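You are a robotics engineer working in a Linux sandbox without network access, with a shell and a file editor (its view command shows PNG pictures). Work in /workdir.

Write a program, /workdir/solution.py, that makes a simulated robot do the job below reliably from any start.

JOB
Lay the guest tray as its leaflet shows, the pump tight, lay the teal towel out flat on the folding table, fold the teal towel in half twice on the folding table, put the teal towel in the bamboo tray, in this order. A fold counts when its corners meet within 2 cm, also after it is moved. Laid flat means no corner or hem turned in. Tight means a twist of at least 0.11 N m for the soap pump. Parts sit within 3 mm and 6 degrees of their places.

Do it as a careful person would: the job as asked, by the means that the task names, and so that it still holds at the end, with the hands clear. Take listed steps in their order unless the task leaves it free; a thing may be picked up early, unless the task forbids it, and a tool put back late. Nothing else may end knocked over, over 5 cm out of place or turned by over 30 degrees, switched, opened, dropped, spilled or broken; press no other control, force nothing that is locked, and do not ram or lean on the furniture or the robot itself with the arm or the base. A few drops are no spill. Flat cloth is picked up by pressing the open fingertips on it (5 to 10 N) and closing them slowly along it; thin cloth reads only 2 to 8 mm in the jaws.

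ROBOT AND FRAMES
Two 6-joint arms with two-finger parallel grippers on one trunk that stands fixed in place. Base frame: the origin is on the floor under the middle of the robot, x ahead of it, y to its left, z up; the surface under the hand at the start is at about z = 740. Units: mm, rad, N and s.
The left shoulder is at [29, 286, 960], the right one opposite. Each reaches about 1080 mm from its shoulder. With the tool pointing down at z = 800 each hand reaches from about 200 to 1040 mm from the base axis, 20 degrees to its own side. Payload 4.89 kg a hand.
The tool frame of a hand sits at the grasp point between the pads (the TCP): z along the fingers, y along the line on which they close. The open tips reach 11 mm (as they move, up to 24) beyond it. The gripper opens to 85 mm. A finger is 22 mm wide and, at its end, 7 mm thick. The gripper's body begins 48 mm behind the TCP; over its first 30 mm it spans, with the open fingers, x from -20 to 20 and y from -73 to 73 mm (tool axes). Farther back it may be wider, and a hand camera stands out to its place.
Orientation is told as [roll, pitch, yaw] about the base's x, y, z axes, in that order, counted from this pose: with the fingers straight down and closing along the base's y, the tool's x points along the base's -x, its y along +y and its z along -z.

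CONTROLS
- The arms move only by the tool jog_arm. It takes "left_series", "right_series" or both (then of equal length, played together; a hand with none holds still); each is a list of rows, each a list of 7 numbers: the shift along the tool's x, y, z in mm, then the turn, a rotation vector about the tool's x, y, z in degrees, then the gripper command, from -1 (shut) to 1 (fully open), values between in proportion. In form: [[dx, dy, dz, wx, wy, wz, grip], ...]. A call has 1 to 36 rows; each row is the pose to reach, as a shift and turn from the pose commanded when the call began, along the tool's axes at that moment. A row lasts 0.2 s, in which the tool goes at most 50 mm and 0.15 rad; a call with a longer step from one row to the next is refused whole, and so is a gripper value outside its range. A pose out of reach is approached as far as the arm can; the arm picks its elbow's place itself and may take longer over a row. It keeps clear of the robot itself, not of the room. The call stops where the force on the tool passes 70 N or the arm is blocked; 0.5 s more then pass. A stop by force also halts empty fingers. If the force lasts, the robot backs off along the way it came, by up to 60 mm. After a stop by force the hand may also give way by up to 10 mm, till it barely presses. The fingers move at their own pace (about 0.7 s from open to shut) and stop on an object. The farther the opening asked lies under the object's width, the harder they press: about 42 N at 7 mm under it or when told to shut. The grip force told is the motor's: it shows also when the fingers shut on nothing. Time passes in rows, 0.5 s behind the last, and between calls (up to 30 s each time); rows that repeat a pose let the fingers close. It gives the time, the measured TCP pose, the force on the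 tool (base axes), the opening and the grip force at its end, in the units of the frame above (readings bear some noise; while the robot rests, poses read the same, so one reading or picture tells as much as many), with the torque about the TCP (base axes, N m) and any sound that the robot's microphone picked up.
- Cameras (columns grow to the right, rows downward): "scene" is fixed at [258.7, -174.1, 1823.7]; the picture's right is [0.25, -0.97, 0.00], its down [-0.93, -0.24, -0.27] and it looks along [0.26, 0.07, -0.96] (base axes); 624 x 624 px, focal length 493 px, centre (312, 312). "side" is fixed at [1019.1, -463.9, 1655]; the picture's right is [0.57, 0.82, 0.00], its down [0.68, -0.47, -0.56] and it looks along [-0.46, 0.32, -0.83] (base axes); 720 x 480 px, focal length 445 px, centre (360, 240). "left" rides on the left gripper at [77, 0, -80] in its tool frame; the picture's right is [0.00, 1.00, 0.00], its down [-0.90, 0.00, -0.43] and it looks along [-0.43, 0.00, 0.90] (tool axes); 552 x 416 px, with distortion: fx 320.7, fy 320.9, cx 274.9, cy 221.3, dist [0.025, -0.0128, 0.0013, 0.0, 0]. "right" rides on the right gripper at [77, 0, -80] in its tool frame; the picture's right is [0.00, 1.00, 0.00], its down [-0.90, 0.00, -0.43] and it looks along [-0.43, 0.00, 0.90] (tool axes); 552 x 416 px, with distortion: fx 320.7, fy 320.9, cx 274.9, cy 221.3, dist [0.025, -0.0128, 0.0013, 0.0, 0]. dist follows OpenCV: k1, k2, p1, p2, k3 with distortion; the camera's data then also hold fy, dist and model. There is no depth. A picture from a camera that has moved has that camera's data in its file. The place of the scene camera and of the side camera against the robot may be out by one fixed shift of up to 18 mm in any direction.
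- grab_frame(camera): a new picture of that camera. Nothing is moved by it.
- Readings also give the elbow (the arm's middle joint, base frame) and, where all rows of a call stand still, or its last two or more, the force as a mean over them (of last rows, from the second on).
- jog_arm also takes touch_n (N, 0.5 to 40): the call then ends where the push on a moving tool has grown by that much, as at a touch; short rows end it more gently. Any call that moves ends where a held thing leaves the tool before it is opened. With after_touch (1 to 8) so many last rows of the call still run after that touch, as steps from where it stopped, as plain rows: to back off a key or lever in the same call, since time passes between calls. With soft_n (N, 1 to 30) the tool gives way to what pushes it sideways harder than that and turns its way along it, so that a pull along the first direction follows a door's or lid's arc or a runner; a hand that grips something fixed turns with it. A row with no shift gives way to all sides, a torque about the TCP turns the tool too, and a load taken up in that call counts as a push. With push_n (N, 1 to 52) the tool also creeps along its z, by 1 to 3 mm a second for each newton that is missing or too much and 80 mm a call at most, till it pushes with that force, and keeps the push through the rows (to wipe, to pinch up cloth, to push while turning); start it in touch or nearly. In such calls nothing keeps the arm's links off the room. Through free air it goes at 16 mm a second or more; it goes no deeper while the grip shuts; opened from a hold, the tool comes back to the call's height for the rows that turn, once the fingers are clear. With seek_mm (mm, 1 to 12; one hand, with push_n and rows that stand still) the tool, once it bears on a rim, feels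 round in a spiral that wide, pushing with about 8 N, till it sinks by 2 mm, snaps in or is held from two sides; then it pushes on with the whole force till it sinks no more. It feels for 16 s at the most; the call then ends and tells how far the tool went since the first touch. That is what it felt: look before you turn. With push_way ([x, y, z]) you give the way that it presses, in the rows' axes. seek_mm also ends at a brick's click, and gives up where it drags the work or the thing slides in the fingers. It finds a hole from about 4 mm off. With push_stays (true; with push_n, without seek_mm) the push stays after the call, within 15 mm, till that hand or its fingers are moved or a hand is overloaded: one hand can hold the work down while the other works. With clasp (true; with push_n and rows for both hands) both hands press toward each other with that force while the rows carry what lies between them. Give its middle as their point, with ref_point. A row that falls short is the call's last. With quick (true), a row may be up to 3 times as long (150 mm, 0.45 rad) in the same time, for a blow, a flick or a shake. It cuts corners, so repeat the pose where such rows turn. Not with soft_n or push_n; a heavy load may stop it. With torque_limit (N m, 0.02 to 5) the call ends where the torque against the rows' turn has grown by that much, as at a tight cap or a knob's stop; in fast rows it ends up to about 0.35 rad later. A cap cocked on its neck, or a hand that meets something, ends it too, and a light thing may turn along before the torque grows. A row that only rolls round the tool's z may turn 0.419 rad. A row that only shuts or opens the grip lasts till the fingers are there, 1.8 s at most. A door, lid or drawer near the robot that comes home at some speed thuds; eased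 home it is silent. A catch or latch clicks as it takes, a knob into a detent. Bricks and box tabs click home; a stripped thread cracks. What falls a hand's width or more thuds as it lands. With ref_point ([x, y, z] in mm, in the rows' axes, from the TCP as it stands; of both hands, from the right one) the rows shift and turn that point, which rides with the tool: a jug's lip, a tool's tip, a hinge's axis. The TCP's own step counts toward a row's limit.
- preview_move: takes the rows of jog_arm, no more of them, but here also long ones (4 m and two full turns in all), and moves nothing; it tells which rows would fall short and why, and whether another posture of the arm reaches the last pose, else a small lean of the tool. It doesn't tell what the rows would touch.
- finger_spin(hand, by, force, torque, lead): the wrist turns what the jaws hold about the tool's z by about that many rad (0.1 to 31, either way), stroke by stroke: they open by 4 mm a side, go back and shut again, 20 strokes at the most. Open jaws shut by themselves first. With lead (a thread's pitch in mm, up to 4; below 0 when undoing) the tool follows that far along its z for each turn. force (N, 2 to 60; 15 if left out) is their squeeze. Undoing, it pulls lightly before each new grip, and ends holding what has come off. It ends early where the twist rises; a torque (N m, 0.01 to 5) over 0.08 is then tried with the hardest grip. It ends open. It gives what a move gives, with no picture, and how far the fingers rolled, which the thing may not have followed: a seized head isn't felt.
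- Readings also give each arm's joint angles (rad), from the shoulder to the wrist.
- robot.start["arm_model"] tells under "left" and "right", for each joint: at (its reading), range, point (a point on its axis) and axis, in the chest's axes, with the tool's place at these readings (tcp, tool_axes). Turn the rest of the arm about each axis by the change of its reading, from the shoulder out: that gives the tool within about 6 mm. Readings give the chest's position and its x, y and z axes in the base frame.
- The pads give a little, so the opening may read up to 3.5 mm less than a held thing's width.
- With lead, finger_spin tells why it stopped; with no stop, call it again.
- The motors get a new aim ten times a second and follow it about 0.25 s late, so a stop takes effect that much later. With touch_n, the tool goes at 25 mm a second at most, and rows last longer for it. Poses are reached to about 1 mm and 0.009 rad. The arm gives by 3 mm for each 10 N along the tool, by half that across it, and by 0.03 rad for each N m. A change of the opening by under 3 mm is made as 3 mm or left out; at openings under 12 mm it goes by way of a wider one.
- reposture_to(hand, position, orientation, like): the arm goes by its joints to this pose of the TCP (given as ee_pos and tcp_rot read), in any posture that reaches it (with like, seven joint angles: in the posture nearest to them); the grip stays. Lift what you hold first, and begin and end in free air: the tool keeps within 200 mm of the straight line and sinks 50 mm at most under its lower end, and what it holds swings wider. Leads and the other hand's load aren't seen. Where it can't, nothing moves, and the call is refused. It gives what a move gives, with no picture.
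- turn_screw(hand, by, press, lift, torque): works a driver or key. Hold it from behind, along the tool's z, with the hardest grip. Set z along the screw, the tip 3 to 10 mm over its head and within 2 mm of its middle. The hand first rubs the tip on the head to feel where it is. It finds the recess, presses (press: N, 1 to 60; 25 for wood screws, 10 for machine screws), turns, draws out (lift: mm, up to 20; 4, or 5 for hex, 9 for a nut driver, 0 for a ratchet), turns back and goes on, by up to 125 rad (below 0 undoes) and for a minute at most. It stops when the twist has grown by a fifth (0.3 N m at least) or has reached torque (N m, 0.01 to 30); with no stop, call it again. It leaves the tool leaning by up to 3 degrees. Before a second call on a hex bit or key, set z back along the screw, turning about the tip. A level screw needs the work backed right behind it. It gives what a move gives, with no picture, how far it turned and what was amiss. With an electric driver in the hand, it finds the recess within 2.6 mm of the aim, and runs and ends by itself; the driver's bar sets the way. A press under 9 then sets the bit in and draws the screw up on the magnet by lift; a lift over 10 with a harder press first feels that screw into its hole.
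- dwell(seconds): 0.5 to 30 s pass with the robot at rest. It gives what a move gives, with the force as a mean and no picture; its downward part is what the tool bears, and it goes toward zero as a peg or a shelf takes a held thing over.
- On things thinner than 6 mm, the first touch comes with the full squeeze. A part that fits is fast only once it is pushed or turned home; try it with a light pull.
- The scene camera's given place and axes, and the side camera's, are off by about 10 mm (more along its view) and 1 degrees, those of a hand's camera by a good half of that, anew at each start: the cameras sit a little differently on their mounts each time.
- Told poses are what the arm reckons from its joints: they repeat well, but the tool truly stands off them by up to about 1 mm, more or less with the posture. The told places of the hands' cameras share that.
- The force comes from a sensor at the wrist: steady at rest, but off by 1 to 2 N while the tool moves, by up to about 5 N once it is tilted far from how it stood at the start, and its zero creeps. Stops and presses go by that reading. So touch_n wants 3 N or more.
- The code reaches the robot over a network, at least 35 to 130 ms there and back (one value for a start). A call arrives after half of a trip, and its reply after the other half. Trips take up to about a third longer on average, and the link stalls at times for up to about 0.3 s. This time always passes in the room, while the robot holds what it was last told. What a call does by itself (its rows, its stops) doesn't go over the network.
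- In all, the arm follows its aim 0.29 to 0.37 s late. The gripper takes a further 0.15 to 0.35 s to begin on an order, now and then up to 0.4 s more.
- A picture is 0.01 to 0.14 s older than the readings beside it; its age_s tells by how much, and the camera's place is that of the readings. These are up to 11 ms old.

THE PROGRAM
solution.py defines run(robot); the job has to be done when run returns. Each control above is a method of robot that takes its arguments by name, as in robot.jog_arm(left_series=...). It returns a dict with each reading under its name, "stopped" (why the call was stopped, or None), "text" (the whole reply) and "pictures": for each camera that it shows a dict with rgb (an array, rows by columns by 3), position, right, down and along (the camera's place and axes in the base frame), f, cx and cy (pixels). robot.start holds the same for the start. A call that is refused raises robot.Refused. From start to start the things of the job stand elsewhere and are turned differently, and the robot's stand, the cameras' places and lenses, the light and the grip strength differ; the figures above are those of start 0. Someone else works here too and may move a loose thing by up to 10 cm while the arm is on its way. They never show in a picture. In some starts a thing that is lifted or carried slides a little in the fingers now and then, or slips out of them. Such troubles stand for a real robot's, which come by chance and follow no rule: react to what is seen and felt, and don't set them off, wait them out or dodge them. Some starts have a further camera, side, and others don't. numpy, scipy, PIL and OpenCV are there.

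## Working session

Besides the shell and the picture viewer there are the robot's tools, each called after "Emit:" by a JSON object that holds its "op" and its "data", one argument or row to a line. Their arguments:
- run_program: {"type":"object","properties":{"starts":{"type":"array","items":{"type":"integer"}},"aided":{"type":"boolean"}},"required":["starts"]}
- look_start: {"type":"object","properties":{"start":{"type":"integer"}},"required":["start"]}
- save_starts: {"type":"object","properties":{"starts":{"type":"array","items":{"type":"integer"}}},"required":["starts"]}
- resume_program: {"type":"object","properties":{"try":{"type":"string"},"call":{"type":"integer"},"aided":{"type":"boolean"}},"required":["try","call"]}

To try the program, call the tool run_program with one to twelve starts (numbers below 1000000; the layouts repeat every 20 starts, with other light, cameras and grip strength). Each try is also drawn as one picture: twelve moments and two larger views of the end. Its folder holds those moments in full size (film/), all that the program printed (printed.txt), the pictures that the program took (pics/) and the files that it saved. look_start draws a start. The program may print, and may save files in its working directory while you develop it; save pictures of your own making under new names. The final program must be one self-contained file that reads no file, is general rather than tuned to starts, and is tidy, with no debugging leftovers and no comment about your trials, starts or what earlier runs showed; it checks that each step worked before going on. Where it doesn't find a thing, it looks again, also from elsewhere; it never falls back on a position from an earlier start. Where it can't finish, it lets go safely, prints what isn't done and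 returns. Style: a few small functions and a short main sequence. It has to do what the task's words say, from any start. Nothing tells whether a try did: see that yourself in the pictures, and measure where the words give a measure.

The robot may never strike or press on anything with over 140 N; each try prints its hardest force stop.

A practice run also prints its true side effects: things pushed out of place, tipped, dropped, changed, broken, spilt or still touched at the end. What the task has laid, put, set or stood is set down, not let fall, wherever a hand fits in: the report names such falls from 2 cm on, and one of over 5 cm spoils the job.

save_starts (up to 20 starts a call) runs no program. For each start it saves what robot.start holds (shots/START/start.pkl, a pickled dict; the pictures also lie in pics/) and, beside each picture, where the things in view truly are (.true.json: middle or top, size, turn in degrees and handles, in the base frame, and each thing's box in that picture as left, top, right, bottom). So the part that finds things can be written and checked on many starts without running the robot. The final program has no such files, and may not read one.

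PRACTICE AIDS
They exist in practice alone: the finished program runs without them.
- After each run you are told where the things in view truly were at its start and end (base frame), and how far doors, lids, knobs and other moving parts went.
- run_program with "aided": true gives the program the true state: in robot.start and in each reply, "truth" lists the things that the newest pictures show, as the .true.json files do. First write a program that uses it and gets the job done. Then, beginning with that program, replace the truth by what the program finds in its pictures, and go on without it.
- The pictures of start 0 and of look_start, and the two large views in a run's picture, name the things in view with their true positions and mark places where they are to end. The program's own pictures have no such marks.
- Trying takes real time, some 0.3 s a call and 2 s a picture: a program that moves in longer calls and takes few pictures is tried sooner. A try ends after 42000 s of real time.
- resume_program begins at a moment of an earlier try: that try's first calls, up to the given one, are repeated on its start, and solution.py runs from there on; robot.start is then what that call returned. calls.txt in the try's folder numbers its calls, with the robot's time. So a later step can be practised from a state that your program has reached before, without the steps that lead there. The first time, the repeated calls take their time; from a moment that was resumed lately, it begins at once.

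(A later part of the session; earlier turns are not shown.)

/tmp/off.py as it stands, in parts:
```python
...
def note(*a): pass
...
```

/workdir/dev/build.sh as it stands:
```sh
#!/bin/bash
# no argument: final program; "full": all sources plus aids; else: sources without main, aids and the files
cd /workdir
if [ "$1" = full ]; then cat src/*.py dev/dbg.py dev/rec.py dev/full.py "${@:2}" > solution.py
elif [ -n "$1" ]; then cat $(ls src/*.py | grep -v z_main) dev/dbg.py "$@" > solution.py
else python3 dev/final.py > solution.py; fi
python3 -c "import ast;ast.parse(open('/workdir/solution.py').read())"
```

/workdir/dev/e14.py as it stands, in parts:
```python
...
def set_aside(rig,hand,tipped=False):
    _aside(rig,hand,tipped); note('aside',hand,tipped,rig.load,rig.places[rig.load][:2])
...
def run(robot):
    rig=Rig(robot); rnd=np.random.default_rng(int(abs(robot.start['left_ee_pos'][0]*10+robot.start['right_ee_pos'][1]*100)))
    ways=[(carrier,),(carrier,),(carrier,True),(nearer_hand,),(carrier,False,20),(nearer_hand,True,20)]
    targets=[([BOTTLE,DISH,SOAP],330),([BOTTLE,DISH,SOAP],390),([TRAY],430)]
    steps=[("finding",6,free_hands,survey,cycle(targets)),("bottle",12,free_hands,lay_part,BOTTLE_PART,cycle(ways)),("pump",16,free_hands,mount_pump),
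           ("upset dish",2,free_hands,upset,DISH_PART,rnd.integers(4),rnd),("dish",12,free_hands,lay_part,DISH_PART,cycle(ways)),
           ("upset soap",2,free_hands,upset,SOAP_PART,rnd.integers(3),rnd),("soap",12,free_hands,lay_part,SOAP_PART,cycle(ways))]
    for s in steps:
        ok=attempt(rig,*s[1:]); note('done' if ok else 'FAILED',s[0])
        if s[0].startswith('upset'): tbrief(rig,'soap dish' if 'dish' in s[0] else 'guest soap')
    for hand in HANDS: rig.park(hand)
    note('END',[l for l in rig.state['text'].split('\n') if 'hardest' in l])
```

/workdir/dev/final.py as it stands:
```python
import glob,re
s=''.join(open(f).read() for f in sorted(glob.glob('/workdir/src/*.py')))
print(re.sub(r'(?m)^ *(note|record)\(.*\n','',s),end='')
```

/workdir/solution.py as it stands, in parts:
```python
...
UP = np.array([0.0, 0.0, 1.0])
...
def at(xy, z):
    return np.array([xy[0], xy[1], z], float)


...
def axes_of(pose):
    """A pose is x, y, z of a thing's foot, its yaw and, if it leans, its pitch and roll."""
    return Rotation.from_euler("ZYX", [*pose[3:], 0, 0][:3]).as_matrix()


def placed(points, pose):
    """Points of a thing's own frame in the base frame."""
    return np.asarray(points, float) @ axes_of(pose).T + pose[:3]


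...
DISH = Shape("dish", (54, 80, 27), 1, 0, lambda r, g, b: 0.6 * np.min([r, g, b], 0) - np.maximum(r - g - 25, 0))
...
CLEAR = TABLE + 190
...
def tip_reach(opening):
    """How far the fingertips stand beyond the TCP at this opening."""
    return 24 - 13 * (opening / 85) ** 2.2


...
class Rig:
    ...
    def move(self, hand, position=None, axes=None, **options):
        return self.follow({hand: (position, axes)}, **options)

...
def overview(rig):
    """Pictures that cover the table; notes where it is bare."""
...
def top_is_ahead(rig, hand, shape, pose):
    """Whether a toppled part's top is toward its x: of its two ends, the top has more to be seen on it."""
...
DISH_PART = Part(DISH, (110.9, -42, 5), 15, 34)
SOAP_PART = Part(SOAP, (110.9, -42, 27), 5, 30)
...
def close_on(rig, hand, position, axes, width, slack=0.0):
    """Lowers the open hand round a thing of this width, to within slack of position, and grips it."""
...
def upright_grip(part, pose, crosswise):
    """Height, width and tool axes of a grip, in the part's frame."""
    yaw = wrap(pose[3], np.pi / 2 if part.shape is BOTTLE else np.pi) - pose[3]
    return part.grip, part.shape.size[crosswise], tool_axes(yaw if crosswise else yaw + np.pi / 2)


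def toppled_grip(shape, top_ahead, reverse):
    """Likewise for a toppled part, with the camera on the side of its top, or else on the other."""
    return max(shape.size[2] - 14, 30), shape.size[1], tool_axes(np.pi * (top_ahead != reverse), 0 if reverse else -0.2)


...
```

```bash
cd /workdir; sed -n 1010,1340p solution.py
```

```text
    axes = tool_axes(bearing(pump.axis))
    for needed, (along, width) in product((7, 2), ((58, COLLAR_WIDTH), (30, 5), (10, 5))):
        point = pump.tip + along * pump.axis
        low = at(point, max(point[2] - 15, TABLE + 1) + tip_reach(width))
        rig.opening[hand] = width + 13
        rig.travel(hand, at(low, ABOVE), axes)
        touched = rig.move(hand, low, axes, touch_n=4)
        depth = point[2] + tip_reach(width) - rig.position(hand)[2]
        if depth > needed:
            rig.shift(hand, UP * (1 + touched))
            squeeze(rig, hand, width)
            return width


def offer(rig, pump):
    """The left hand tilts the pump's head up toward the right shoulder; gives the pump as it then is."""
    own = np.array([pump.tip - rig.position("left"), pump.axis, pump.spout]) @ rig.axes("left")
    own[:2, 1] = 0
    axes = tool_axes(-2.3, np.arcsin(pump.axis[2]) / 2 - np.pi / 4)
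    away = free_spot(rig) - SHOULDER["right"]
    spot = SHOULDER["right"] + unit(away) * max(norm(away), 560)
    rig.travel("left", at(spot, TABLE + 160) - axes @ (own[0] + COLLAR * own[1]), axes)
    tip, axis, spout = own @ rig.axes("left").T
    return Pump(rig.position("left") + tip, unit(axis), spout)


def hand_over(rig, pump):
    """The right hand takes the collar from the left one, crosswise, with its camera on the spout's side."""
    collar, front = pump.tip + COLLAR * pump.axis, rig.axes("left")[:, 1]
    front = front * np.sign(front @ pump.spout)
    axes = np.c_[front, np.cross(front, pump.axis), -pump.axis]
    rig.opening["right"] = COLLAR_WIDTH + 20
    rig.fly("right", collar + 55 * pump.axis, axes)
    rig.settle("right", collar + 55 * pump.axis, axes)
    try:
        if rig.move("right", collar, axes, touch_n=6):
            raise Trouble("the right hand met something at the pump")
        rig.settle("right", collar, axes)
        squeeze(rig, "right", COLLAR_WIDTH)
    except Trouble:
        rig.shift("right", 120 * pump.axis)
        raise
    rig.grip("left", COLLAR_WIDTH + 14)
    rig.shift("left", -70 * rig.axes("left")[:, 2])


def take_pump(rig):
    """Gets the pump's collar into a hand that reaches the bottle, and gives that hand."""
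    for _ in range(4):
        pump, hand = find_pump(rig)
        rig.places["pump"], rig.load = pump.tip, "pump"
        if pump.axis is UP:
            grip_collar(rig, hand, pump)
            rig.shift(hand, UP * 70)
            if spare_reach(hand, at(neck(rig), CLEAR + 20)) > 5:
                return hand
            set_aside(rig, hand, tipped=True)
            continue
        width = grip_lying(rig, hand, pump)
        if width is None:
            raise Trouble("the fingers find no room round the pump")
        if hand == "left" and width == COLLAR_WIDTH:
            hand_over(rig, offer(rig, pump))
            return "right"
        set_aside(rig, hand)
    raise Trouble("no hand gets the pump to the bottle")


def drop_in(rig, hand):
    """Lowers the held pump's tube into the bottle, and gives the hand."""
    seat, axes = at(neck(rig), TIP_ON_NECK + COLLAR), tool_axes(rig.places[TRAY.name][3])
    rig.travel(hand, seat + UP * 90, axes)
    for x, y in ((0, 0), (4, 0), (-4, 0), (0, 4), (0, -4), (8, 0), (-8, 0), (12, 0), (-12, 0)):
        over = seat + axes @ [x, y, -72]
        rig.move(hand, over, axes)
        rig.settle(hand, over, axes, COLLAR)
        touched = rig.shift(hand, -UP * 32, touch_n=3)
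        if not touched:
            return hand
        rig.move(hand, at(rig.position(hand), over[2]))
    set_aside(rig, hand, tipped=True)
    raise Trouble("the pump's tube did not go into the bottle")


def twist(rig, hand, angle):
    """Turns the held collar clockwise by angle; tells whether it became tight on the way."""
    goal, rest = rig.yaw(hand) - angle, rig.twisting(hand)
    turns = np.linspace(0, np.degrees(angle), int(abs(angle) / 0.12) + 2)[1:]
    if rig.steps(hand, np.outer(turns, ROLL), push_n=4, torque_limit=0.13):
        for _ in range(int((rig.yaw(hand) - goal) / 0.05)):
            rig.steps(hand, [3 * ROLL] * 3)
            if rig.twisting(hand) - rest > 0.17:
                return True
    return False


def turn_collar(rig, hand, angle):
    """Turns the held collar clockwise by angle, half a turn to a grip; gives the turn at which it was tight, or 0."""
    place, way, turned = at(neck(rig), TIP_ON_NECK + COLLAR + 1), np.sign(angle), 0
    for _ in range(9):
        yaw = rig.yaw(hand)
        tight = twist(rig, hand, way * min(way * (angle - turned), max(way * yaw + 1.6, 1)))
        turned += yaw - rig.yaw(hand)
        if tight or way * (angle - turned) < 0.03:
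            break
        axes = tool_axes(wrap(rig.yaw(hand), np.pi, way * 0.7))
        rig.grip(hand, 85)
        rig.move(hand, place, axes)
        rig.settle(hand, place, axes)
        squeeze(rig, hand, COLLAR_WIDTH)
    return turned if tight else 0


def aim_spout(rig, hand):
    """The tool's axes at which the held pump has to meet the thread for its spout to end as the leaflet shows."""
    view, axes = rig.look(hand), rig.axes(hand)
    view.clear[:] = True
    spout = find_spout([view], rig.position(hand) + COLLAR * axes[:, 2], -axes[:, 2], axes[:, 0])
    return tool_axes(rig.places[TRAY.name][3] + THREAD + bearing(spout @ axes))


def seat_collar(rig, hand, axes):
    """Taps the collar on the neck's rim, then at ever new points round the middle, till it sinks over the neck."""
    over, heights = at(neck(rig), TIP_ON_NECK + COLLAR + 16), []
    for offset in [(0, 3)] + [heading(2.4 * k) * np.sqrt(k) * (0.7, 0.35) for k in range(45)]:
        point = over + axes @ at(offset, 0)
        rig.follow({hand: (at(rig.position(hand), over[2]), None)}, {hand: (point, axes)})
        rig.settle(hand, point, axes, 25)
        rig.shift(hand, -UP * 24, touch_n=3, pace=1.5)
        heights.append(rig.position(hand)[2])
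        if len(heights) > 1 and heights[-1] < np.median(heights[:-1]) - 2.3:
            return
        over[2] = np.median(heights) + 3


def unscrew(rig, hand, extra=0.0):
    """Undoes the held pump, turning on by extra beyond the start of the thread, and lifts it just off the neck."""
    rig.steps(hand, np.outer([6, 12, 18, 24], -ROLL))
    turn_collar(rig, hand, -THREAD - extra)
    rig.steps(hand, np.outer(range(1, 9), [0, 0, -1, 0, 0, -5]))


def screw_on(rig, hand, lead):
    """Sets the pump on the neck and screws it down; takes it off again unless it is tight at the end of the thread."""
    rig.places["pump"], rig.load = neck(rig), None
    seat_collar(rig, hand, turn(UP * lead) @ aim_spout(rig, hand))
    if turn_collar(rig, hand, THREAD + 2 * np.pi) < THREAD - np.pi / 2:
        unscrew(rig, hand)
        rig.load = "pump"
        rig.shift(hand, UP * 70)
        set_aside(rig, hand, tipped=True)
        raise Trouble("the pump does not get tight")
    let_go(rig, hand)


def spout_error(rig, pump):
    """How far anticlockwise the spout stands from pointing toward the tray's large compartment."""
    return wrap(bearing(-pump.spout) - rig.places[TRAY.name][3])


def take_off(rig, pump):
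    """Unscrews the pump from the bottle, and gives the hand that holds it."""
    grip_collar(rig, "right", pump)
    unscrew(rig, "right", wrap(-spout_error(rig, pump), near=np.pi - 0.2))
    return "right"


def mount_pump(rig):
    """Screws the pump tight on the bottle, and sets it on anew till its spout points as the leaflet shows."""
    rig.load, lead = None, 0.0
    pump = pump_on_bottle(rig) if norm(rig.places["pump"][:2] - neck(rig)[:2]) < 100 else None
    for again in range(6):
        screw_on(rig, take_off(rig, pump) if pump else drop_in(rig, take_pump(rig)), lead)
        pump = pump_on_bottle(rig)
        if not pump:
            raise Trouble("the pump is not seen on the bottle")
        error = spout_error(rig, pump) + BOTTLE_PLAY
        if abs(error) < 0.06:
            return
        lead -= 0.45 * error if again and abs(error) < 0.25 else 0
    raise Trouble("the pump's spout does not point the right way")


# ---------------------------------------------------------------- seeing the towel

Tip = namedtuple("Tip", "point way angle")
SHEET = 300.0


def teal(view):
    """A level that is above zero where the picture shows the towel."""
    tint = tints(view)
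    tint -= table_tint(tint[view.clear])
    return np.minimum(-0.27 - tint[..., 0], tint[..., 1] + 0.2)


def footprint(views, cells, height):
    """The largest patch of cells that is teal in all the pictures that show it, and the cells that are shown."""
    level = np.full(cells.shape[:2], np.inf)
    for view in views:
        pixels = view.project(np.insert(cells, 2, TABLE + height, axis=2))
        shown = view.sample(view.clear, pixels) > 0.99
        level = np.where(shown, np.minimum(level, view.sample(teal(view), pixels)), level)
    labels, count = ndimage.label(ndimage.binary_opening((level > 0) & (level < np.inf), iterations=2))
    patch = labels == 1 + np.argmax(np.bincount(labels.ravel(), minlength=count + 2)[1:])
    return ndimage.binary_fill_holes(patch), level < np.inf


def border(patch, cells):
    """The patch's outline, anticlockwise, as points 2 mm apart."""
    contour = max(cv2.findContours(np.uint8(patch), cv2.RETR_EXTERNAL, cv2.CHAIN_APPROX_NONE)[0], key=len)[:, 0]
    points = ndimage.gaussian_filter1d(cells[contour[:, 1], contour[:, 0]], 1.5, axis=0, mode="wrap")
    points = points[::int(np.sign(cv2.contourArea(np.float32(points), True)))]
    along = np.cumsum(norm(points - np.roll(points, 1, 0), axis=1))
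    return np.array([np.interp(np.arange(0, along[-1], 2), along, each, period=along[-1]) for each in points.T]).T


def area(outline):
    return cv2.contourArea(np.float32(outline))


def tips(outline):
    """The outline's sharp points, each with the way in which it points and its angle."""
    ahead, behind = (np.roll(outline, steps, 0) - outline for steps in (-18, 18))
    angle = (bearing(behind.T) - bearing(ahead.T)) % (2 * np.pi)
    sharp = np.flatnonzero((angle == ndimage.minimum_filter1d(angle, 21, mode="wrap")) & (angle < 2.35))
    return [Tip(outline[k], -unit(unit(ahead[k]) + unit(behind[k])), angle[k]) for k in sharp]


def pair_poses(middle, z, gap, angle=0.0):
    """The hands on either side of middle, with their cameras outward."""
    left = gap / 2 * across(heading(angle))
    return {hand: (at(middle + SIDE[hand] * left, z), tool_axes(angle - SIDE[hand] * np.pi / 2)) for hand in HANDS}


def see_towel(rig, height=4.0):
    """The towel's outline from both hand cameras; looks over the whole table if need be."""
    for _ in range(4):
        middle = rig.places["towel"]
        rig.opening = {hand: 85.0 for hand in HANDS}
        rig.follow({hand: (at(rig.position(hand), max(rig.position(hand)[2], CLEAR)), None) for hand in HANDS},
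                   pair_poses(middle, TABLE + 420, 280))
        cells = table_grid(middle, 330, 1.5)
        patch, shown = footprint([rig.look(hand) for hand in HANDS], cells, height)
        if patch.sum() < 4000:
            patch, cells = footprint(overview(rig), CELLS, 20)[0], CELLS
            rig.places["towel"] = cells[patch].mean(0) if patch.any() else middle
            continue
        rig.places["towel"] = cells[patch].mean(0)
        if ndimage.binary_erosion(shown, iterations=3)[patch].all() and norm(rig.places["towel"] - middle) < 90:
            return border(patch, cells)
    raise Trouble("the towel is not to be seen")


def free_cells(rig, towel):
    """The table that is bare or under the towel; lone specks are bits of the towel or its shadow."""
    likely = ndimage.binary_closing(rig.bare | towel, iterations=6) if rig.free is None else rig.free > 0
    free = ndimage.binary_closing(rig.bare | (likely & ndimage.binary_dilation(towel, iterations=8)), iterations=2)
    things = ndimage.label(~free)[0]
    return free | (np.bincount(things.ravel())[things] * CELL ** 2 < 4000)


def choose_spot(rig):
    """Notes where the table is free, and the middle of the widest free square that both hands reach."""
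    towel = footprint(overview(rig), CELLS, 10)[0]
    rig.free = room(free_cells(rig, towel))
    spare = np.min([spare_reach(hand, np.insert(CELLS, 2, CLEAR, axis=2)) for hand in HANDS], 0)
    worth = ndimage.distance_transform_cdt(rig.free) * CELL + np.minimum(spare - 145, 0)
    worth = ndimage.gaussian_filter(worth - 2 * (CELLS[..., 0] - far_limit(rig) + 150).clip(0), 12)
    rig.spot = CELLS[np.unravel_index(worth.argmax(), worth.shape)] + [0, 6]
    rig.places["towel"] = CELLS[towel].mean(0) if towel.any() else rig.spot


def room_at(rig, points):
    """How far the nearest of these points is from whatever else stands on the table, or from its edge."""
    return ndimage.map_coordinates(rig.free, ((points - CELLS[0, 0]) / CELL).T, order=1).min()


def square_of(outline):
    """The middle, side lengths and heading of the smallest rectangle round the outline."""
    middle, sides, angle = cv2.minAreaRect(np.float32(outline))
    quarters = round(angle / 90)
    return np.array(middle), np.roll(sides, quarters), np.radians(angle - 90 * quarters)


def corners(outline):
    """The outline's outermost points: near right, far right, far left, near left."""
    angle = square_of(outline)[2]
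    return np.array([outline[np.argmax(outline @ heading(angle + eighth * np.pi / 4))] for eighth in (-3, -1, 1, 3)])


def top_corner(view, guess, ways, height, depth=100):
    """The corner of the topmost layer near guess, and that of the whole pile; ways point outward along the hems."""
    span = np.arange(-depth, 40, 0.5)
    own = np.stack(np.meshgrid(span, span, indexing="ij"), -1)
    pixels = view.project(np.insert(guess + own @ ways, 2, TABLE + height, axis=2))
    towel = (view.sample(teal(view), pixels) > 0) & (view.sample(view.clear, pixels) > 0.99)
    grey = np.log(view.sample(view.rgb, pixels).mean(2) + 10)
    sharp = ndimage.gaussian_gradient_magnitude(grey - ndimage.gaussian_filter(grey, 6), 1.4)
    faces = ndimage.label(ndimage.minimum_filter(towel & (sharp < 4.5 * np.median(sharp[towel])), 11))[0]
    inner = np.bincount(faces[:80, :80].ravel(), minlength=2)[1:]
    if inner.max() < 500:
        raise Trouble("the towel's corner is not to be seen")
    face = own[faces == 1 + inner.argmax()]
    top = face[face.sum(1).argmax()] + 4.5
    return guess + top @ ways, guess + own[ndimage.minimum_filter(towel, 5) & (own > top - 25).all(2)].max(0) @ ways


# ---------------------------------------------------------------- handling cloth

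Grip = namedtuple("Grip", "tip point yaw level")


def shifted(poses, way):
    return {hand: (position + way, axes) for hand, (position, axes) in poses.items()}


def raised(rig, hands, z):
    return {hand: (at(rig.position(hand), z), None) for hand in hands}


def set_jaws(rig, hands, opening, wait=0, **options):
    """Opens or shuts these hands together, after standing still for wait rows."""
    rows = {hand + "_series": [[0] * 6 + [width / 42.5 - 1] for width in [rig.opening[hand]] * wait + [opening] * 2]
            for hand in hands}
    rig.opening.update({hand: opening for hand in hands})
    rig.jog(**rows, **options)


def pinch(rig, poses, opening):
    """Presses the open fingertips on the cloth under these poses, shuts them and lifts a little."""
```

```bash
cd /workdir; sed -n 1340,1644p solution.py
```

```text
    """Presses the open fingertips on the cloth under these poses, shuts them and lifts a little."""
    if len(poses) == 1:
        rig.park(OTHER[next(iter(poses))])
    rig.opening.update({hand: opening for hand in poses})
    rig.follow(*({hand: (at(position, z), axes) for hand, (position, axes) in poses.items()}
                 for z in (CLEAR + 30, TABLE + 75)))
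    for hand, (position, axes) in poses.items():
        if norm(rig.position(hand) - at(position, TABLE + 75)) > 12:
            raise Trouble("the arm does not get there")
        rig.move(hand, at(position, TABLE + 5), axes, touch_n=4)
    set_jaws(rig, poses, 0, wait=2, push_n=7)
    if min(rig.width(hand) for hand in poses) < 1.5:
        raise Trouble("the fingers did not get the cloth")


def release(rig, hands, opening):
    set_jaws(rig, hands, opening, wait=2)
    rig.follow({hand: (at(rig.position(hand), max(rig.position(hand)[2], CLEAR)), None) for hand in hands}, pace=20)


def lay(rig, poses, way, hang):
    """Draws the cloth, which hangs down by hang, along way onto the table, till the hands are at poses; lets go."""
    run = next((run for run in range(hang + 25, 0, -10) if all(
        spare_reach(hand, position + at(-way * run, hang + 40)) > 5 for hand, (position, _) in poses.items())), 0)
    rig.follow(shifted(poses, at(-way * run, hang + 40)), pace=30)
    rig.follow(shifted(poses, at(-way * (run - 15), hang + 5)), shifted(poses, at(-way * 15, 10)), poses, pace=20)
    release(rig, poses, 55)


def hand_fits(rig, point, yaw):
    """Whether the fingers find free table at point, and the hand keeps clear of the bottle and its pump."""
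    axes = tool_axes(yaw)[:2, :2].T
    fingers, hull = np.array(list(product((-13, 13), (-32, 32)))), np.array([[0, 0], [85, 0], [0, 50], [0, -50]])
    return room_at(rig, point + fingers @ axes) > 4 and norm(point + hull @ axes - neck(rig)[:2], axis=1).min() > 62


def tip_grip(rig, hand, tip, angle):
    """Where and at what yaw the hand pinches a tip, and its yaw beside the other hand; None if it does not fit."""
    point = tip.point - 15 * tip.way
    for slant, level in product((0, 0.7, -0.7), -SIDE[hand] * np.array([1, -1]) * np.pi / 2):
        yaw = wrap(bearing(tip.way) + np.pi / 2 + slant, np.pi, level + angle)
        reached = abs(yaw - swing(hand, point)) < 2.8 and spare_reach(hand, at(point, CLEAR)) > 30
        if reached and hand_fits(rig, point, yaw):
            return Grip(tip, point, yaw, level)


def pair_grips(rig, pair):
    """Both hands' grips on a pair of tips, or None."""
    left, right = sorted(pair, key=lambda tip: -tip.point[1])
    angle = bearing(left.point - right.point) - np.pi / 2
    grips = {"left": tip_grip(rig, "left", left, angle), "right": tip_grip(rig, "right", right, angle)}
    return grips if all(grips.values()) and norm(left.point - right.point) > 215 else None


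def pair_worth(grips):
    """How much the two tips look like neighbouring corners."""
    pair = [grips[hand].tip for hand in HANDS]
    line = pair[0].point - pair[1].point
    slants = np.arccos([np.clip(sign * unit(line) @ tip.way, -1, 1) for sign, tip in zip((1, -1), pair)])
    return -abs(norm(line) - 295) / 30 - abs(slants - np.pi / 4).sum() - sum(abs(tip.angle - 1.6) for tip in pair)


def stretch(rig):
    """Parts the hands till the cloth between them is taut; gives their distance."""
    way = unit(rig.position("left") - rig.position("right"))
    middle = (rig.position("left") + rig.position("right")) / 2
    rig.follow({hand: (middle + SIDE[hand] * 190 * way, None) for hand in HANDS}, touch_n=4)
    return norm(rig.position("left") - rig.position("right"))


def spread(rig, grips):
    """Lifts the towel by two tips, stretches it between them and lays it on the work spot."""
    pinch(rig, {hand: (grip.point, tool_axes(grip.yaw)) for hand, grip in grips.items()}, 45)
    rig.follow(raised(rig, HANDS, TABLE + 380), pace=25)
    rig.follow({hand: (at(rig.spot + [0, SIDE[hand] * 105], TABLE + 380), tool_axes(grips[hand].level))
                for hand in HANDS}, pace=30)
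    gap = stretch(rig) - 4
    slant, hang, ahead = (0.8, 210, 0) if gap > 310 else (0, 280, 124)
    outward = sum(grip.tip.way for grip in grips.values())
    way = heading(slant) * np.sign(across(grips["right"].point - grips["left"].point) @ outward)
    ends = pair_poses(rig.spot + ahead * way, TABLE + 30, min(gap, 365), slant)
    lay(rig, {hand: (ends[hand][0], tool_axes(grips[hand].level + slant)) for hand in HANDS}, way, hang)


def draw_out(rig, hand):
    """Lifts the towel that this hand holds and draws it out aslant over the work spot."""
    way = heading(-SIDE[hand] * 0.75 * np.pi)
    rig.follow(raised(rig, [hand], TABLE + 450), pace=25)
    lay(rig, {hand: (at(rig.spot + 140 * way, TABLE + 40), tool_axes(-SIDE[hand] * np.pi / 4))}, way, 360)


def shake_out(rig, point):
    pinch(rig, {nearer_hand(point): (point, tool_axes())}, 45)
    draw_out(rig, nearer_hand(point))


def loose_end(rig, outline):
    """A point of the towel where the hand fits, as near to a tip as may be."""
    middle = outline.mean(0)
    ends = [tip.point for tip in sorted(tips(outline), key=lambda tip: tip.angle)] + list(outline[::15])
    points = [middle + share * (end - middle) for share in (0.85, 0.6) for end in ends]
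    return next((point for point in points if hand_fits(rig, point, 0)), middle)


def put_down_towel(rig):
    """Lays the towel on the work spot if a hand still holds it, and opens both hands."""
    hand = max(HANDS, key=lambda each: rig.width(each) * (rig.opening[each] == 0))
    release(rig, [OTHER[hand]], 55)
    if rig.opening[hand] == 0 and rig.width(hand) > 1.5:
        rig.park(OTHER[hand])
        draw_out(rig, hand)
    else:
        release(rig, [hand], 55)


# ---------------------------------------------------------------- flattening, folding and laying in the towel

COMPARTMENT = (-46, 0, 20)
SHEAR = 11.0
UNROLL = {"left": 14.0, "right": 28.0, "both layers": 17.0}


def sides_of(outline):
    ends = corners(outline)
    return norm(np.roll(ends, -1, 0) - ends, axis=1)


def spread_of(points):
    return max(norm(a - b) for a, b in combinations(points, 2))


def is_flat(rig, outline):
    """Whether the towel lies open, squarely and on nothing but the table, with room for a finger on its right."""
    ends = corners(outline)
    sharp = sum(tip.angle < 2.08 and norm(ends - tip.point, axis=1).min() < 8 for tip in tips(outline))
    skew = abs(norm(ends[0] - ends[2]) - norm(ends[1] - ends[3]))
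    inner = 0.96 * outline + 0.04 * outline.mean(0) + [10, 0]
    beside = ends[0] + np.outer([0.18, 0.28], ends[1] - ends[0]) - [0, 16]
    return (sharp == 4 and sides_of(outline).min() > 0.94 * SHEET and area(outline) > 0.96 * SHEET ** 2 and skew < 25
            and abs(square_of(outline)[2]) < 0.2 and room_at(rig, np.r_[inner, beside]) > 2)


def flatten(rig):
    """Lifts and lays the towel, each time by the tips most like two corners, till it lies flat."""
    for lift in range(14):
        outline = see_towel(rig)
        if is_flat(rig, outline):
            return outline
        choices = list(filter(None, (pair_grips(rig, pair) for pair in combinations(tips(outline), 2))))
        if choices and (lift % 5 < 4 or area(outline) > 0.7 * SHEET ** 2):
            spread(rig, max(choices, key=pair_worth))
        else:
            shake_out(rig, loose_end(rig, outline))
    raise Trouble("the towel does not come to lie flat")


def edge_poses(points, way, ahead, z, roll):
    """The hands at points moved along way, closing along way, their fingertips trailing by roll."""
    axes = turn(roll * at(across(way), 0)) @ tool_axes(bearing(way) - np.pi / 2 + np.pi * (len(points) > 1))
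    return {hand: (at(point + ahead * way, TABLE + z), axes) for hand, point in points.items()}


def lift_edge(rig, grips, way, roll, opening):
    """Scoops up an edge at grips and carries it most of the way over; gives the hands' pictures from there."""
    pinch(rig, edge_poses(grips, way, 0, 0, roll), opening)
    arc = ((10, 70), (60, 110), (120, 130), (185, 100))
    rig.follow(*(edge_poses(grips, way, ahead, z, 0) for ahead, z in arc), pace=15)
    return {hand: rig.look(hand) for hand in grips}


def land_edge(rig, goals, way, z):
    """Lets go of the held edge low over goals, from where it unrolls along way."""
    rig.follow(edge_poses(goals, way, -20, z + 25, 0.2), edge_poses(goals, way, 0, z, 0.3), pace=15)
    release(rig, goals, 75)


def fold_toward(rig, outline):
    """Brings the far hem onto the near one; gives the lower and the upper corners on both sides.

    The upper layer is sheared to the left by half of what it gains as the inner layer of the next fold.
    """
    near_right, far_right, far_left, near_left = corners(outline)
    far, near = {"left": far_left, "right": far_right}, {"left": near_left, "right": near_right}
    way = -heading(square_of(outline)[2])
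    grips = {hand: far[hand] + 13 * way + SIDE[hand] * 20 * across(way) for hand in HANDS}
    views = lift_edge(rig, grips, way, -0.06, 45)
    ways = {hand: np.array([way, -SIDE[hand] * across(way)]) for hand in HANDS}
    lower = {hand: top_corner(views[hand], near[hand] - 15 * way, ways[hand], 6, 50)[0] for hand in HANDS}
    left = unit(lower["left"] - lower["right"])
    middle, way = (lower["left"] + lower["right"]) / 2, across(left)
    half = (norm(far_left - far_right) + norm(lower["left"] - lower["right"])) / 4 - 20
    goals = {hand: middle + (SHEAR + SIDE[hand] * half) * left - (13 + UNROLL[hand]) * way for hand in HANDS}
    land_edge(rig, goals, way, 50)
    rig.opening = {hand: 85.0 for hand in HANDS}
    rig.follow(pair_poses(middle - 20 * way, TABLE + 130, 155, bearing(-way)))
    return lower, {hand: top_corner(rig.look(hand), lower[hand], ways[hand], 13)[0] for hand in HANDS}


def fold_across(rig, lower, upper):
    """Brings the right end onto the left one; gives the four corners from the bottom up."""
    start, end = ((lower[side] + upper[side]) / 2 for side in ("right", "left"))
    way = unit(end - start)
    ways = np.array([across(way), way])
    grip = start - 69 * across(way) + (19 + (lower["right"] - start) @ way) * way
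    view = lift_edge(rig, {"right": grip}, way, -0.17, 55)["right"]
    moved = top_corner(view, upper["left"] - 30 * way, ways, 13, 50)[0] - upper["left"]
    end = end + moved
    land_edge(rig, {"right": grip + end - start - (2 * (grip - start) @ way + UNROLL["both layers"]) * way}, way, 53)
    rig.opening["right"] = 85
    rig.move("right", *view_pose(at(end - 25 * way - 25 * across(way), TABLE + 15), 230, bearing(way) - np.pi / 2, 0.2))
    top = top_corner(rig.look("right"), end, ways, 25)[0]
    third = top + (upper["right"] - lower["right"]) @ ways.T * [1, -1] @ ways + 21 * way
    return np.array([lower["left"] + moved, upper["left"] + moved, third, top])


def lay_in(rig, outline):
    """Draws the folded towel by its spine over the tray's rim into the large compartment."""
    tray = view_tray(rig)
    near_right, far_right, far_left, near_left = corners(outline)
    way = across(unit(far_right - near_right))
    pinch(rig, edge_poses({"right": (near_right + far_right) / 2}, way, 16, 0, -0.17), 60)
    rig.follow(raised(rig, ["right"], TABLE + 80), pace=20)
    path = [(-46, 135, 78), (-46, -38, 72), (-46, -55, 45)]
    rig.follow(*({"right": (placed(point, tray), tool_axes(tray[3]))} for point in path), pace=20)
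    release(rig, ["right"], 60)
    rig.places["towel"] = placed(COMPARTMENT, tray)[:2]


def in_compartment(points, tray):
    return (abs((points - placed(COMPARTMENT, tray)[:2]) @ turn(UP * tray[3])[:2, :2]) < (110, 107)).all(-1)


def check_in_tray(rig):
    """The top corner of the towel in the tray, and how far the other layers stand out beyond it."""
    tray = view_tray(rig)
    rig.free = np.maximum(rig.free, room(in_compartment(CELLS, tray)))
    view = rig.glance("right", placed(COMPARTMENT, tray), 330, tray[3], 0.1)
    cells = table_grid(placed(COMPARTMENT, tray), 200, 1.5)
    patch = footprint([view], cells, 20)[0]
    if not (0.2 < patch.sum() * (1.5 / SHEET) ** 2 < 0.31 and in_compartment(cells[patch], tray).all()):
        raise Trouble("the folded towel does not lie in the large compartment")
    ways = np.array([-heading(tray[3]), across(heading(tray[3]))])
    corner = cells[patch][np.argmax(cells[patch] @ ways.sum(0))]
    top, pile = top_corner(rig.glance("right", placed([-85, 40, 20], tray), 250, tray[3], 0.2), corner, ways, 28)
    return top, norm(pile - top + 3 * ways.sum(0))


def demand_fold(rig, corner, miss, limit):
    """Opens the towel again by its near left corner if its corners miss each other by too much."""
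    if miss > limit:
        shake_out(rig, corner + [30, -30])
        raise Trouble("the towel's corners do not meet")


def fold_and_stow(rig, limits):
    """Flattens the towel, folds it twice and lays it in the tray, measuring the folds after each move."""
    limit = next(limits)
    choose_spot(rig)
    outline = flatten(rig)
    lower, upper = fold_toward(rig, outline)
    demand_fold(rig, upper["left"], max(norm(upper[side] - lower[side]) for side in HANDS), limit)
    pile = fold_across(rig, lower, upper)
    demand_fold(rig, pile[-1], spread_of(pile), limit + 1)
    rig.places["towel"] = pile[-1] + [70, -70]
    lay_in(rig, see_towel(rig, 14))
    demand_fold(rig, *check_in_tray(rig), limit)


# ---------------------------------------------------------------- the job

PATIENCE = 6500.0  # seconds after which no further try is begun


def attempt(rig, tries, recover, step, *arguments):
    """Repeats a step until it has worked, freeing the hands after each trouble; tells whether it did."""
    for _ in range(tries):
        if rig.state["time_s"] > PATIENCE:
            break
        try:
            step(rig, *arguments)
            return True
        except Exception as trouble:
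            print("Trouble:", trouble)
            with suppress(Exception):
                recover(rig)
    return False


def run(robot):
    rig = Rig(robot)
    ways = [(carrier,), (carrier,), (carrier, True), (nearer_hand,), (carrier, False, 20), (nearer_hand, True, 20)]
    targets = [([BOTTLE, DISH, SOAP], 330), ([BOTTLE, DISH, SOAP], 390), ([TRAY], 430)]
    limits = np.linspace(16.5, 19.5, 26)
    steps = [("finding the things", 6, free_hands, survey, cycle(targets)),
             ("the bottle in its pocket", 12, free_hands, lay_part, BOTTLE_PART, cycle(ways)),
             ("the pump tight on the bottle", 16, free_hands, mount_pump),
             ("the dish in its pocket", 12, free_hands, lay_part, DISH_PART, cycle(ways)),
             ("the soap in the dish", 12, free_hands, lay_part, SOAP_PART, cycle(ways)),
             ("the towel folded and in the tray", len(limits), put_down_towel, fold_and_stow, iter(limits))]
    while steps and attempt(rig, *steps[0][1:]):
        steps.pop(0)
    with suppress(Trouble, robot.Refused):
        for hand in HANDS:
            rig.park(hand)
    print("Not done: " + "; ".join(step[0] for step in steps) if steps else "The job is done.")
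```

```bash
cd /workdir; cp solution.py dev/solution_cand53.py; cat dev/dbg.py dev/rec.py dev/full.py | head -120; cat dev/logs.sh; ls runs | tail -5
```

```text
# ---- development aids
import pickle
def log(*a):
    with open('log.txt','a') as f: print(*[np.round(x,2).tolist() if isinstance(x,(np.ndarray,float,np.floating)) else x for x in a],file=f)
def st(rig,h,tag=''):
    l=rig.state; log(tag,h,'t',l['time_s'],l[h+'_ee_pos'],l[h+'_tcp_rot'],'F',l[h+'_wrist_force'],'T',l[h+'_ft_torque'],'w',l[h+'_gripper_width'],l[h+'_grasp_force'],(l['stopped'] or '')[:90],{k:v for k,v in l.items() if 'sound' in k or 'heard' in k} or '')
TRUTH={}
def truth(rig,cam='scene'):
    r=rig.robot.grab_frame(camera=cam); t=r.get('truth') or []
    for x in (t['things'] if isinstance(t,dict) else t):
        if 'centre' in x: TRUTH[x['name']]=x
    return TRUTH
def tpose(t): return np.array([*t['centre'][:2],t['foot_top_z'][0],np.radians(t['yaw']+90)])
def tshow(rig,*names,cam='scene'):
    truth(rig,cam)
    for n in names: log('  truth',n,{k:v for k,v in TRUTH.get(n,{}).items() if k not in('name','size','box')})
RIG=[]
def note(*a): log('%6.1f'%RIG[0].state['time_s'],*a)
_init=Rig.__init__
def _i(s,r): _init(s,r); RIG[:]=[s]
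Rig.__init__=_i
def tbrief(rig,*names,cam='scene'):
    truth(rig,cam)
    for n in names:
        t=TRUTH.get(n)
        if t: log('   truth',n,t['centre'],'yaw',t['yaw']+90,'tilt',t.get('tilt'),t['foot_top_z'])
_note=note
def note(*a):
    _note(*a)
    if a[0] in ('stroke','dropped') or (a[0]=='sought' and len(a)>3):
        rig=RIG[0]; h=min(HANDS,key=lambda h:rig.position(h)[2]); truth(rig,h) if rig.robot.start.get('truth') else None
        if 'soap pump' not in TRUTH: return
        t=TRUTH['soap pump']; b=TRUTH['square soap bottle']
        log('       pump',np.round(np.array(t['centre'][:2])+8.5*heading(np.radians(t['yaw']+90))-b['centre'][:2],0),'yaw',wrap(t['yaw']-b['yaw'],360),'tilt',t['tilt'],t['foot_top_z'],'bottle',b['centre'],np.round(rig.position(h)[:2]-b['centre'][:2],1))

Rig.force=lambda s,hand: np.array(s.state[hand + "_wrist_force"], float)

DATA=[]
_look=Rig.look
def look(rig,hand):
    r=rig.robot.grab_frame(camera=hand); t=r.get('truth') or []
    rig.tw=next((x for x in (t['things'] if isinstance(t,dict) else t) if x['name']=='teal towel'),getattr(rig,'tw',None))
    v=View(r['pictures'][hand],rig.mount[hand],shut=rig.width(hand)<40); rig.views=getattr(rig,'views',[])[-1:]+[v]
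    return v
Rig.look=look
def record(rig,outline,**k):
    spot=outline.mean(0) if k.get('act')=='tray' else rig.spot; cells=table_grid(spot,300,1.5); ims=[]
    for v in rig.views:
        px=v.project(np.insert(cells,2,TABLE+4,axis=2)); ims.append(np.uint8(v.sample(v.rgb,px)*(v.sample(v.clear,px)>0.99)[...,None]))
    DATA.append(dict(outline=outline,spot=spot,tw=rig.tw,ims=ims,t=rig.state['time_s'],**k)); pickle.dump(DATA,open('data.pkl','wb'))
    DATA[-1]['views']=[(v.told,v.mount.copy(),v.focal,v.centre,np.uint8(v.rgb)) for v in rig.views]
    pickle.dump(DATA,open('data.pkl','wb'))
    note('seen',k.get('act'),'open',rig.tw['lies_open'],'top',rig.tw['top_z'],'sides',np.round(sides_of(outline)),np.array(rig.tw['own_corners']).astype(int).tolist())

SHOTS=[]
def shot(rig,tag,hands,**k):
    return {h:rig.look(h) for h in hands}
_record=record
def record(rig,outline,**k):
    if getattr(rig,'tw',None) is None:
        note('seen',k.get('act'),np.round(sides_of(outline)),{a:np.round(b).tolist() if not isinstance(b,dict) else {h:np.round(v).tolist() for h,v in b.items()} for a,b in k.items() if a in('lower','upper','pile','gap')}); return
    _record(rig,outline,**k)
    if k.get('act') in ('fold1','fold2','tray'):
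        c=np.array(rig.tw['own_corners'])[:,:2]; d=np.sort([norm(a-b) for a,b in combinations(c,2)])
        note('TRUE',k['act'],d[1] if k['act']=='fold1' else d[-1])
#!/bin/bash
# usage: logs.sh RUN [egrep pattern] [width]
for d in $(ls -d /workdir/runs/$1_start* | sort -V); do echo "== ${d##*/}"; grep -v "^{" $d/log.txt | grep -E "${2:-.}" | cut -c1-${3:-150}; done
052_start1209
052_start1211
052_start1214
052_start1217
052_start1219
```

```bash
cd /workdir; python3 - <<'E'
s=open('dev/e14.py').read()
s=s.replace("def run(robot):",'''def upturn(rig):
    rig.load=DISH.name
    hand,shape,pose=locate(rig,DISH,carrier)
    if shape is DISH:
        height,width,axes=upright_grip(DISH_PART,pose,False)
        close_on(rig,hand,placed(UP*height,pose),axes_of(pose)@axes,width); rig.move(hand,at(pose,CLEAR)); set_aside(rig,hand,True); overview(rig)
        hand,shape,pose=locate(rig,DISH,carrier)
    height,width,axes=toppled_grip(shape,not top_is_ahead(rig,hand,shape,pose),False)
    close_on(rig,hand,placed(UP*height,pose),axes_of(pose[:4])@axes,width,max(shape.size[2]-height+tip_reach(width)-14,0)); rig.move(hand,at(pose,CLEAR))
    set_aside(rig,hand,True); overview(rig); note('UPTURNED')
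_locate=locate
def locate(rig,shape,ch):
    r=_locate(rig,shape,ch); note('located',r[0],r[1].name,r[1].size,r[2]); return r
def run(robot):''')
s=s.replace('("upset dish",2,free_hands,upset,DISH_PART,rnd.integers(4),rnd)','("upset dish",3,free_hands,upturn)')
s=s.replace('''("upset soap",2,free_hands,upset,SOAP_PART,rnd.integers(3),rnd),''','')
open('dev/e15.py','w').write(s)
E
dev/build.sh full dev/e15.py; tail -12 solution.py
```

```text
def run(robot):
    rig=Rig(robot); rnd=np.random.default_rng(int(abs(robot.start['left_ee_pos'][0]*10+robot.start['right_ee_pos'][1]*100)))
    ways=[(carrier,),(carrier,),(carrier,True),(nearer_hand,),(carrier,False,20),(nearer_hand,True,20)]
    targets=[([BOTTLE,DISH,SOAP],330),([BOTTLE,DISH,SOAP],390),([TRAY],430)]
    steps=[("finding",6,free_hands,survey,cycle(targets)),("bottle",12,free_hands,lay_part,BOTTLE_PART,cycle(ways)),("pump",16,free_hands,mount_pump),
           ("upset dish",3,free_hands,upturn),("dish",12,free_hands,lay_part,DISH_PART,cycle(ways)),
           ("soap",12,free_hands,lay_part,SOAP_PART,cycle(ways))]
    for s in steps:
        ok=attempt(rig,*s[1:]); note('done' if ok else 'FAILED',s[0])
        if s[0].startswith('upset'): tbrief(rig,'soap dish' if 'dish' in s[0] else 'guest soap')
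    for hand in HANDS: rig.park(hand)
    note('END',[l for l in rig.state['text'].split('\n') if 'hardest' in l])
```

Emit:
{"op": "run_program", "data": {
  "starts": [1203,1209,1206,1212],
  "aided": true
}}

```text
start 1203: the program ran to its end; ended at 802 s after 389 calls; force stops 0; side effects: none; picture: runs/053_start1203/film.png
truly, at the start (base frame, mm): bamboo tray middle [552.0, -538.0, 750.0], turned -103.0 degrees; square soap bottle middle [579.0, 249.0, 788.0], turned -88.0 degrees; soap dish middle [495.0, 211.0, 757.0], turned -88.0 degrees; guest soap middle [418.0, 209.0, 755.0], turned -88.0 degrees; soap pump middle [561.0, 100.0, 751.0], turned -106.0 degrees; teal towel middle [532.0, -57.0, 761.0], its own corners [[549.0, -54.0, 743.0], [646.0, -55.0, 751.0], [513.0, -12.0, 774.0], [406.0, 32.0, 743.0]], 25% lying open; folding table top [740.0, -380.0, 740.0], turned -90.0 degrees; bamboo tray top [507.0, -527.0, 745.0], turned -103.0 degrees; soap things tray middle [500.0, 212.0, 773.0], turned -88.0 degrees
truly, at the end (base frame, mm): bamboo tray middle [552.0, -539.0, 750.0], turned -103.0 degrees; square soap bottle middle [674.0, -505.0, 789.0], turned -105.0 degrees; soap dish middle [651.0, -605.0, 758.0], turned 77.0 degrees; guest soap middle [651.0, -604.0, 778.0], turned -103.0 degrees; soap pump middle [666.0, -503.0, 818.0], turned -102.0 degrees; teal towel middle [540.0, -50.0, 760.0], its own corners [[558.0, -46.0, 743.0], [652.0, -38.0, 743.0], [509.0, -5.0, 774.0], [405.0, 32.0, 743.0]], 26% lying open; folding table top [740.0, -380.0, 740.0], turned -90.0 degrees; bamboo tray top [508.0, -529.0, 745.0], turned -103.0 degrees
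Trouble: stopped in row 5 (left hand): the held thing left the tool; the commanded pose is now the measured one
Trouble: stopped in row 24 (right hand): the held thing left the tool; the commanded pose is now the measured one

start 1209: the program ran to its end; ended at 3175 s after 1290 calls; force stops 0; side effects: none; picture: runs/053_start1209/film.png
truly, at the start (base frame, mm): bamboo tray middle [488.0, -331.0, 750.0], turned -79.0 degrees; square soap bottle middle [525.0, 402.0, 788.0], turned -93.0 degrees; soap dish middle [439.0, 372.0, 757.0], turned -93.0 degrees; guest soap middle [362.0, 375.0, 755.0], turned -93.0 degrees; soap pump middle [496.0, 294.0, 771.0], turned -126.0 degrees; teal towel middle [495.0, 67.0, 762.0], its own corners [[514.0, 72.0, 743.0], [614.0, 75.0, 754.0], [448.0, 101.0, 784.0], [375.0, 160.0, 743.0]], 23% lying open; folding table top [690.0, -230.0, 740.0], turned -90.0 degrees; bamboo tray top [443.0, -339.0, 745.0], turned -79.0 degrees; soap things tray middle [444.0, 371.0, 773.0], turned -93.0 degrees; guest tray leaflet middle [846.0, -35.0, 873.0], turned -86.0 degrees
truly, at the end (base frame, mm): bamboo tray middle [489.0, -332.0, 750.0], turned -80.0 degrees; square soap bottle middle [587.0, -253.0, 789.0], turned -80.0 degrees; soap dish middle [606.0, -354.0, 758.0], turned -80.0 degrees; guest soap middle [606.0, -354.0, 778.0], turned -79.0 degrees; soap pump middle [501.0, 311.0, 752.0], turned 32.0 degrees; teal towel middle [495.0, 67.0, 762.0], its own corners [[514.0, 72.0, 743.0], [614.0, 75.0, 754.0], [448.0, 101.0, 784.0], [375.0, 160.0, 743.0]], 23% lying open; folding table top [690.0, -230.0, 740.0], turned -90.0 degrees; bamboo tray top [443.0, -340.0, 745.0], turned -80.0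 degrees
Trouble: stopped in row 7 (left hand): the held thing left the tool; the commanded pose is now the measured one
Trouble: the fingers find no room round the pump
Trouble: the fingers find no room round the pump
Trouble: the fingers find no room round the pump
Trouble: the pump is not to be seen
Trouble: the fingers find no room round the pump
Trouble: the pump is not to be seen
Trouble: the fingers find no room round the pump
Trouble: the fingers find no room round the pump
Trouble: the fingers find no room round the pump
Trouble: the pump is not to be seen
Trouble: the pump is not to be seen
Trouble: the fingers find no room round the pump
Trouble: the fingers find no room round the pump
Trouble: the pump is not to be seen
Trouble: the pump is not to be seen

start 1206: the program ran to its end; ended at 578 s after 291 calls; force stops 0; side effects: none; picture: runs/053_start1206/film.png
truly, at the start (base frame, mm): bamboo tray middle [458.0, -281.0, 750.0], turned -67.0 degrees; square soap bottle middle [471.0, 373.0, 788.0], turned -90.0 degrees; soap dish middle [386.0, 338.0, 757.0], turned -90.0 degrees; guest soap middle [309.0, 337.0, 755.0], turned -90.0 degrees; soap pump middle [463.0, 303.0, 801.0], turned -90.0 degrees; teal towel middle [455.0, 84.0, 761.0], its own corners [[472.0, 89.0, 743.0], [575.0, 89.0, 754.0], [423.0, 119.0, 780.0], [326.0, 177.0, 743.0]], 24% lying open; folding table top [640.0, -230.0, 740.0], turned -90.0 degrees; bamboo tray top [416.0, -299.0, 745.0], turned -67.0 degrees; soap things tray middle [391.0, 338.0, 773.0], turned -90.0 degrees; guest tray leaflet middle [772.0, -28.0, 873.0], turned -91.0 degrees
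truly, at the end (base frame, mm): bamboo tray middle [458.0, -281.0, 750.0], turned -67.0 degrees; square soap bottle middle [537.0, -182.0, 789.0], turned -69.0 degrees; soap dish middle [577.0, -276.0, 758.0], turned 113.0 degrees; guest soap middle [578.0, -276.0, 778.0], turned -67.0 degrees; soap pump middle [529.0, -185.0, 818.0], turned -69.0 degrees; teal towel middle [455.0, 84.0, 761.0], its own corners [[472.0, 89.0, 743.0], [575.0, 89.0, 754.0], [423.0, 119.0, 780.0], [326.0, 177.0, 743.0]], 24% lying open; folding table top [640.0, -230.0, 740.0], turned -90.0 degrees; bamboo tray top [416.0, -299.0, 745.0], turned -67.0 degrees

start 1212: the program ran to its end; ended at 1752 s after 1013 calls; force stops 0; side effects: guest dish broken; picture: runs/053_start1212/film.png
truly, at the start (base frame, mm): bamboo tray middle [610.0, -301.0, 750.0], turned -66.0 degrees; square soap bottle middle [617.0, 405.0, 788.0], turned -87.0 degrees; soap dish middle [534.0, 365.0, 757.0], turned -87.0 degrees; guest soap middle [457.0, 361.0, 755.0], turned -87.0 degrees; soap pump middle [612.0, 335.0, 801.0], turned -87.0 degrees; teal towel middle [653.0, 56.0, 761.0], its own corners [[669.0, 63.0, 743.0], [767.0, 71.0, 753.0], [628.0, 90.0, 776.0], [525.0, 145.0, 743.0]], 25% lying open; folding table top [790.0, -230.0, 740.0], turned -90.0 degrees; bamboo tray top [568.0, -320.0, 745.0], turned -66.0 degrees; soap things tray middle [539.0, 366.0, 773.0], turned -87.0 degrees
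truly, at the end (base frame, mm): bamboo tray middle [610.0, -301.0, 750.0], turned -66.0 degrees; square soap bottle middle [688.0, -202.0, 789.0], turned -69.0 degrees; soap dish middle [12538.0, -4545.0, -60001.0], turned 67.0 degrees; guest soap middle [728.0, -295.0, 756.0], turned -67.0 degrees; soap pump middle [680.0, -206.0, 818.0], turned -65.0 degrees; teal towel middle [653.0, 56.0, 761.0], its own corners [[669.0, 63.0, 743.0], [767.0, 71.0, 753.0], [628.0, 90.0, 776.0], [525.0, 145.0, 743.0]], 25% lying open; folding table top [790.0, -230.0, 740.0], turned -90.0 degrees; bamboo tray top [568.0, -320.0, 745.0], turned -66.0 degrees
Trouble: stopped in row 4 (right hand): the held thing left the tool; the commanded pose is now the measured one
Trouble: stopped in row 26 (right hand): the held thing left the tool; the commanded pose is now the measured one
Trouble: the dish is not to be seen
Trouble: the dish is not to be seen
Trouble: the dish is not to be seen
Trouble: the dish is not to be seen
Trouble: the dish is not to be seen
Trouble: the dish is not to be seen
Trouble: the dish is not to be seen
Trouble: the dish is not to be seen
Trouble: the dish is not to be seen
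Trouble: the dish is not to be seen
Trouble: the dish is not to be seen
```

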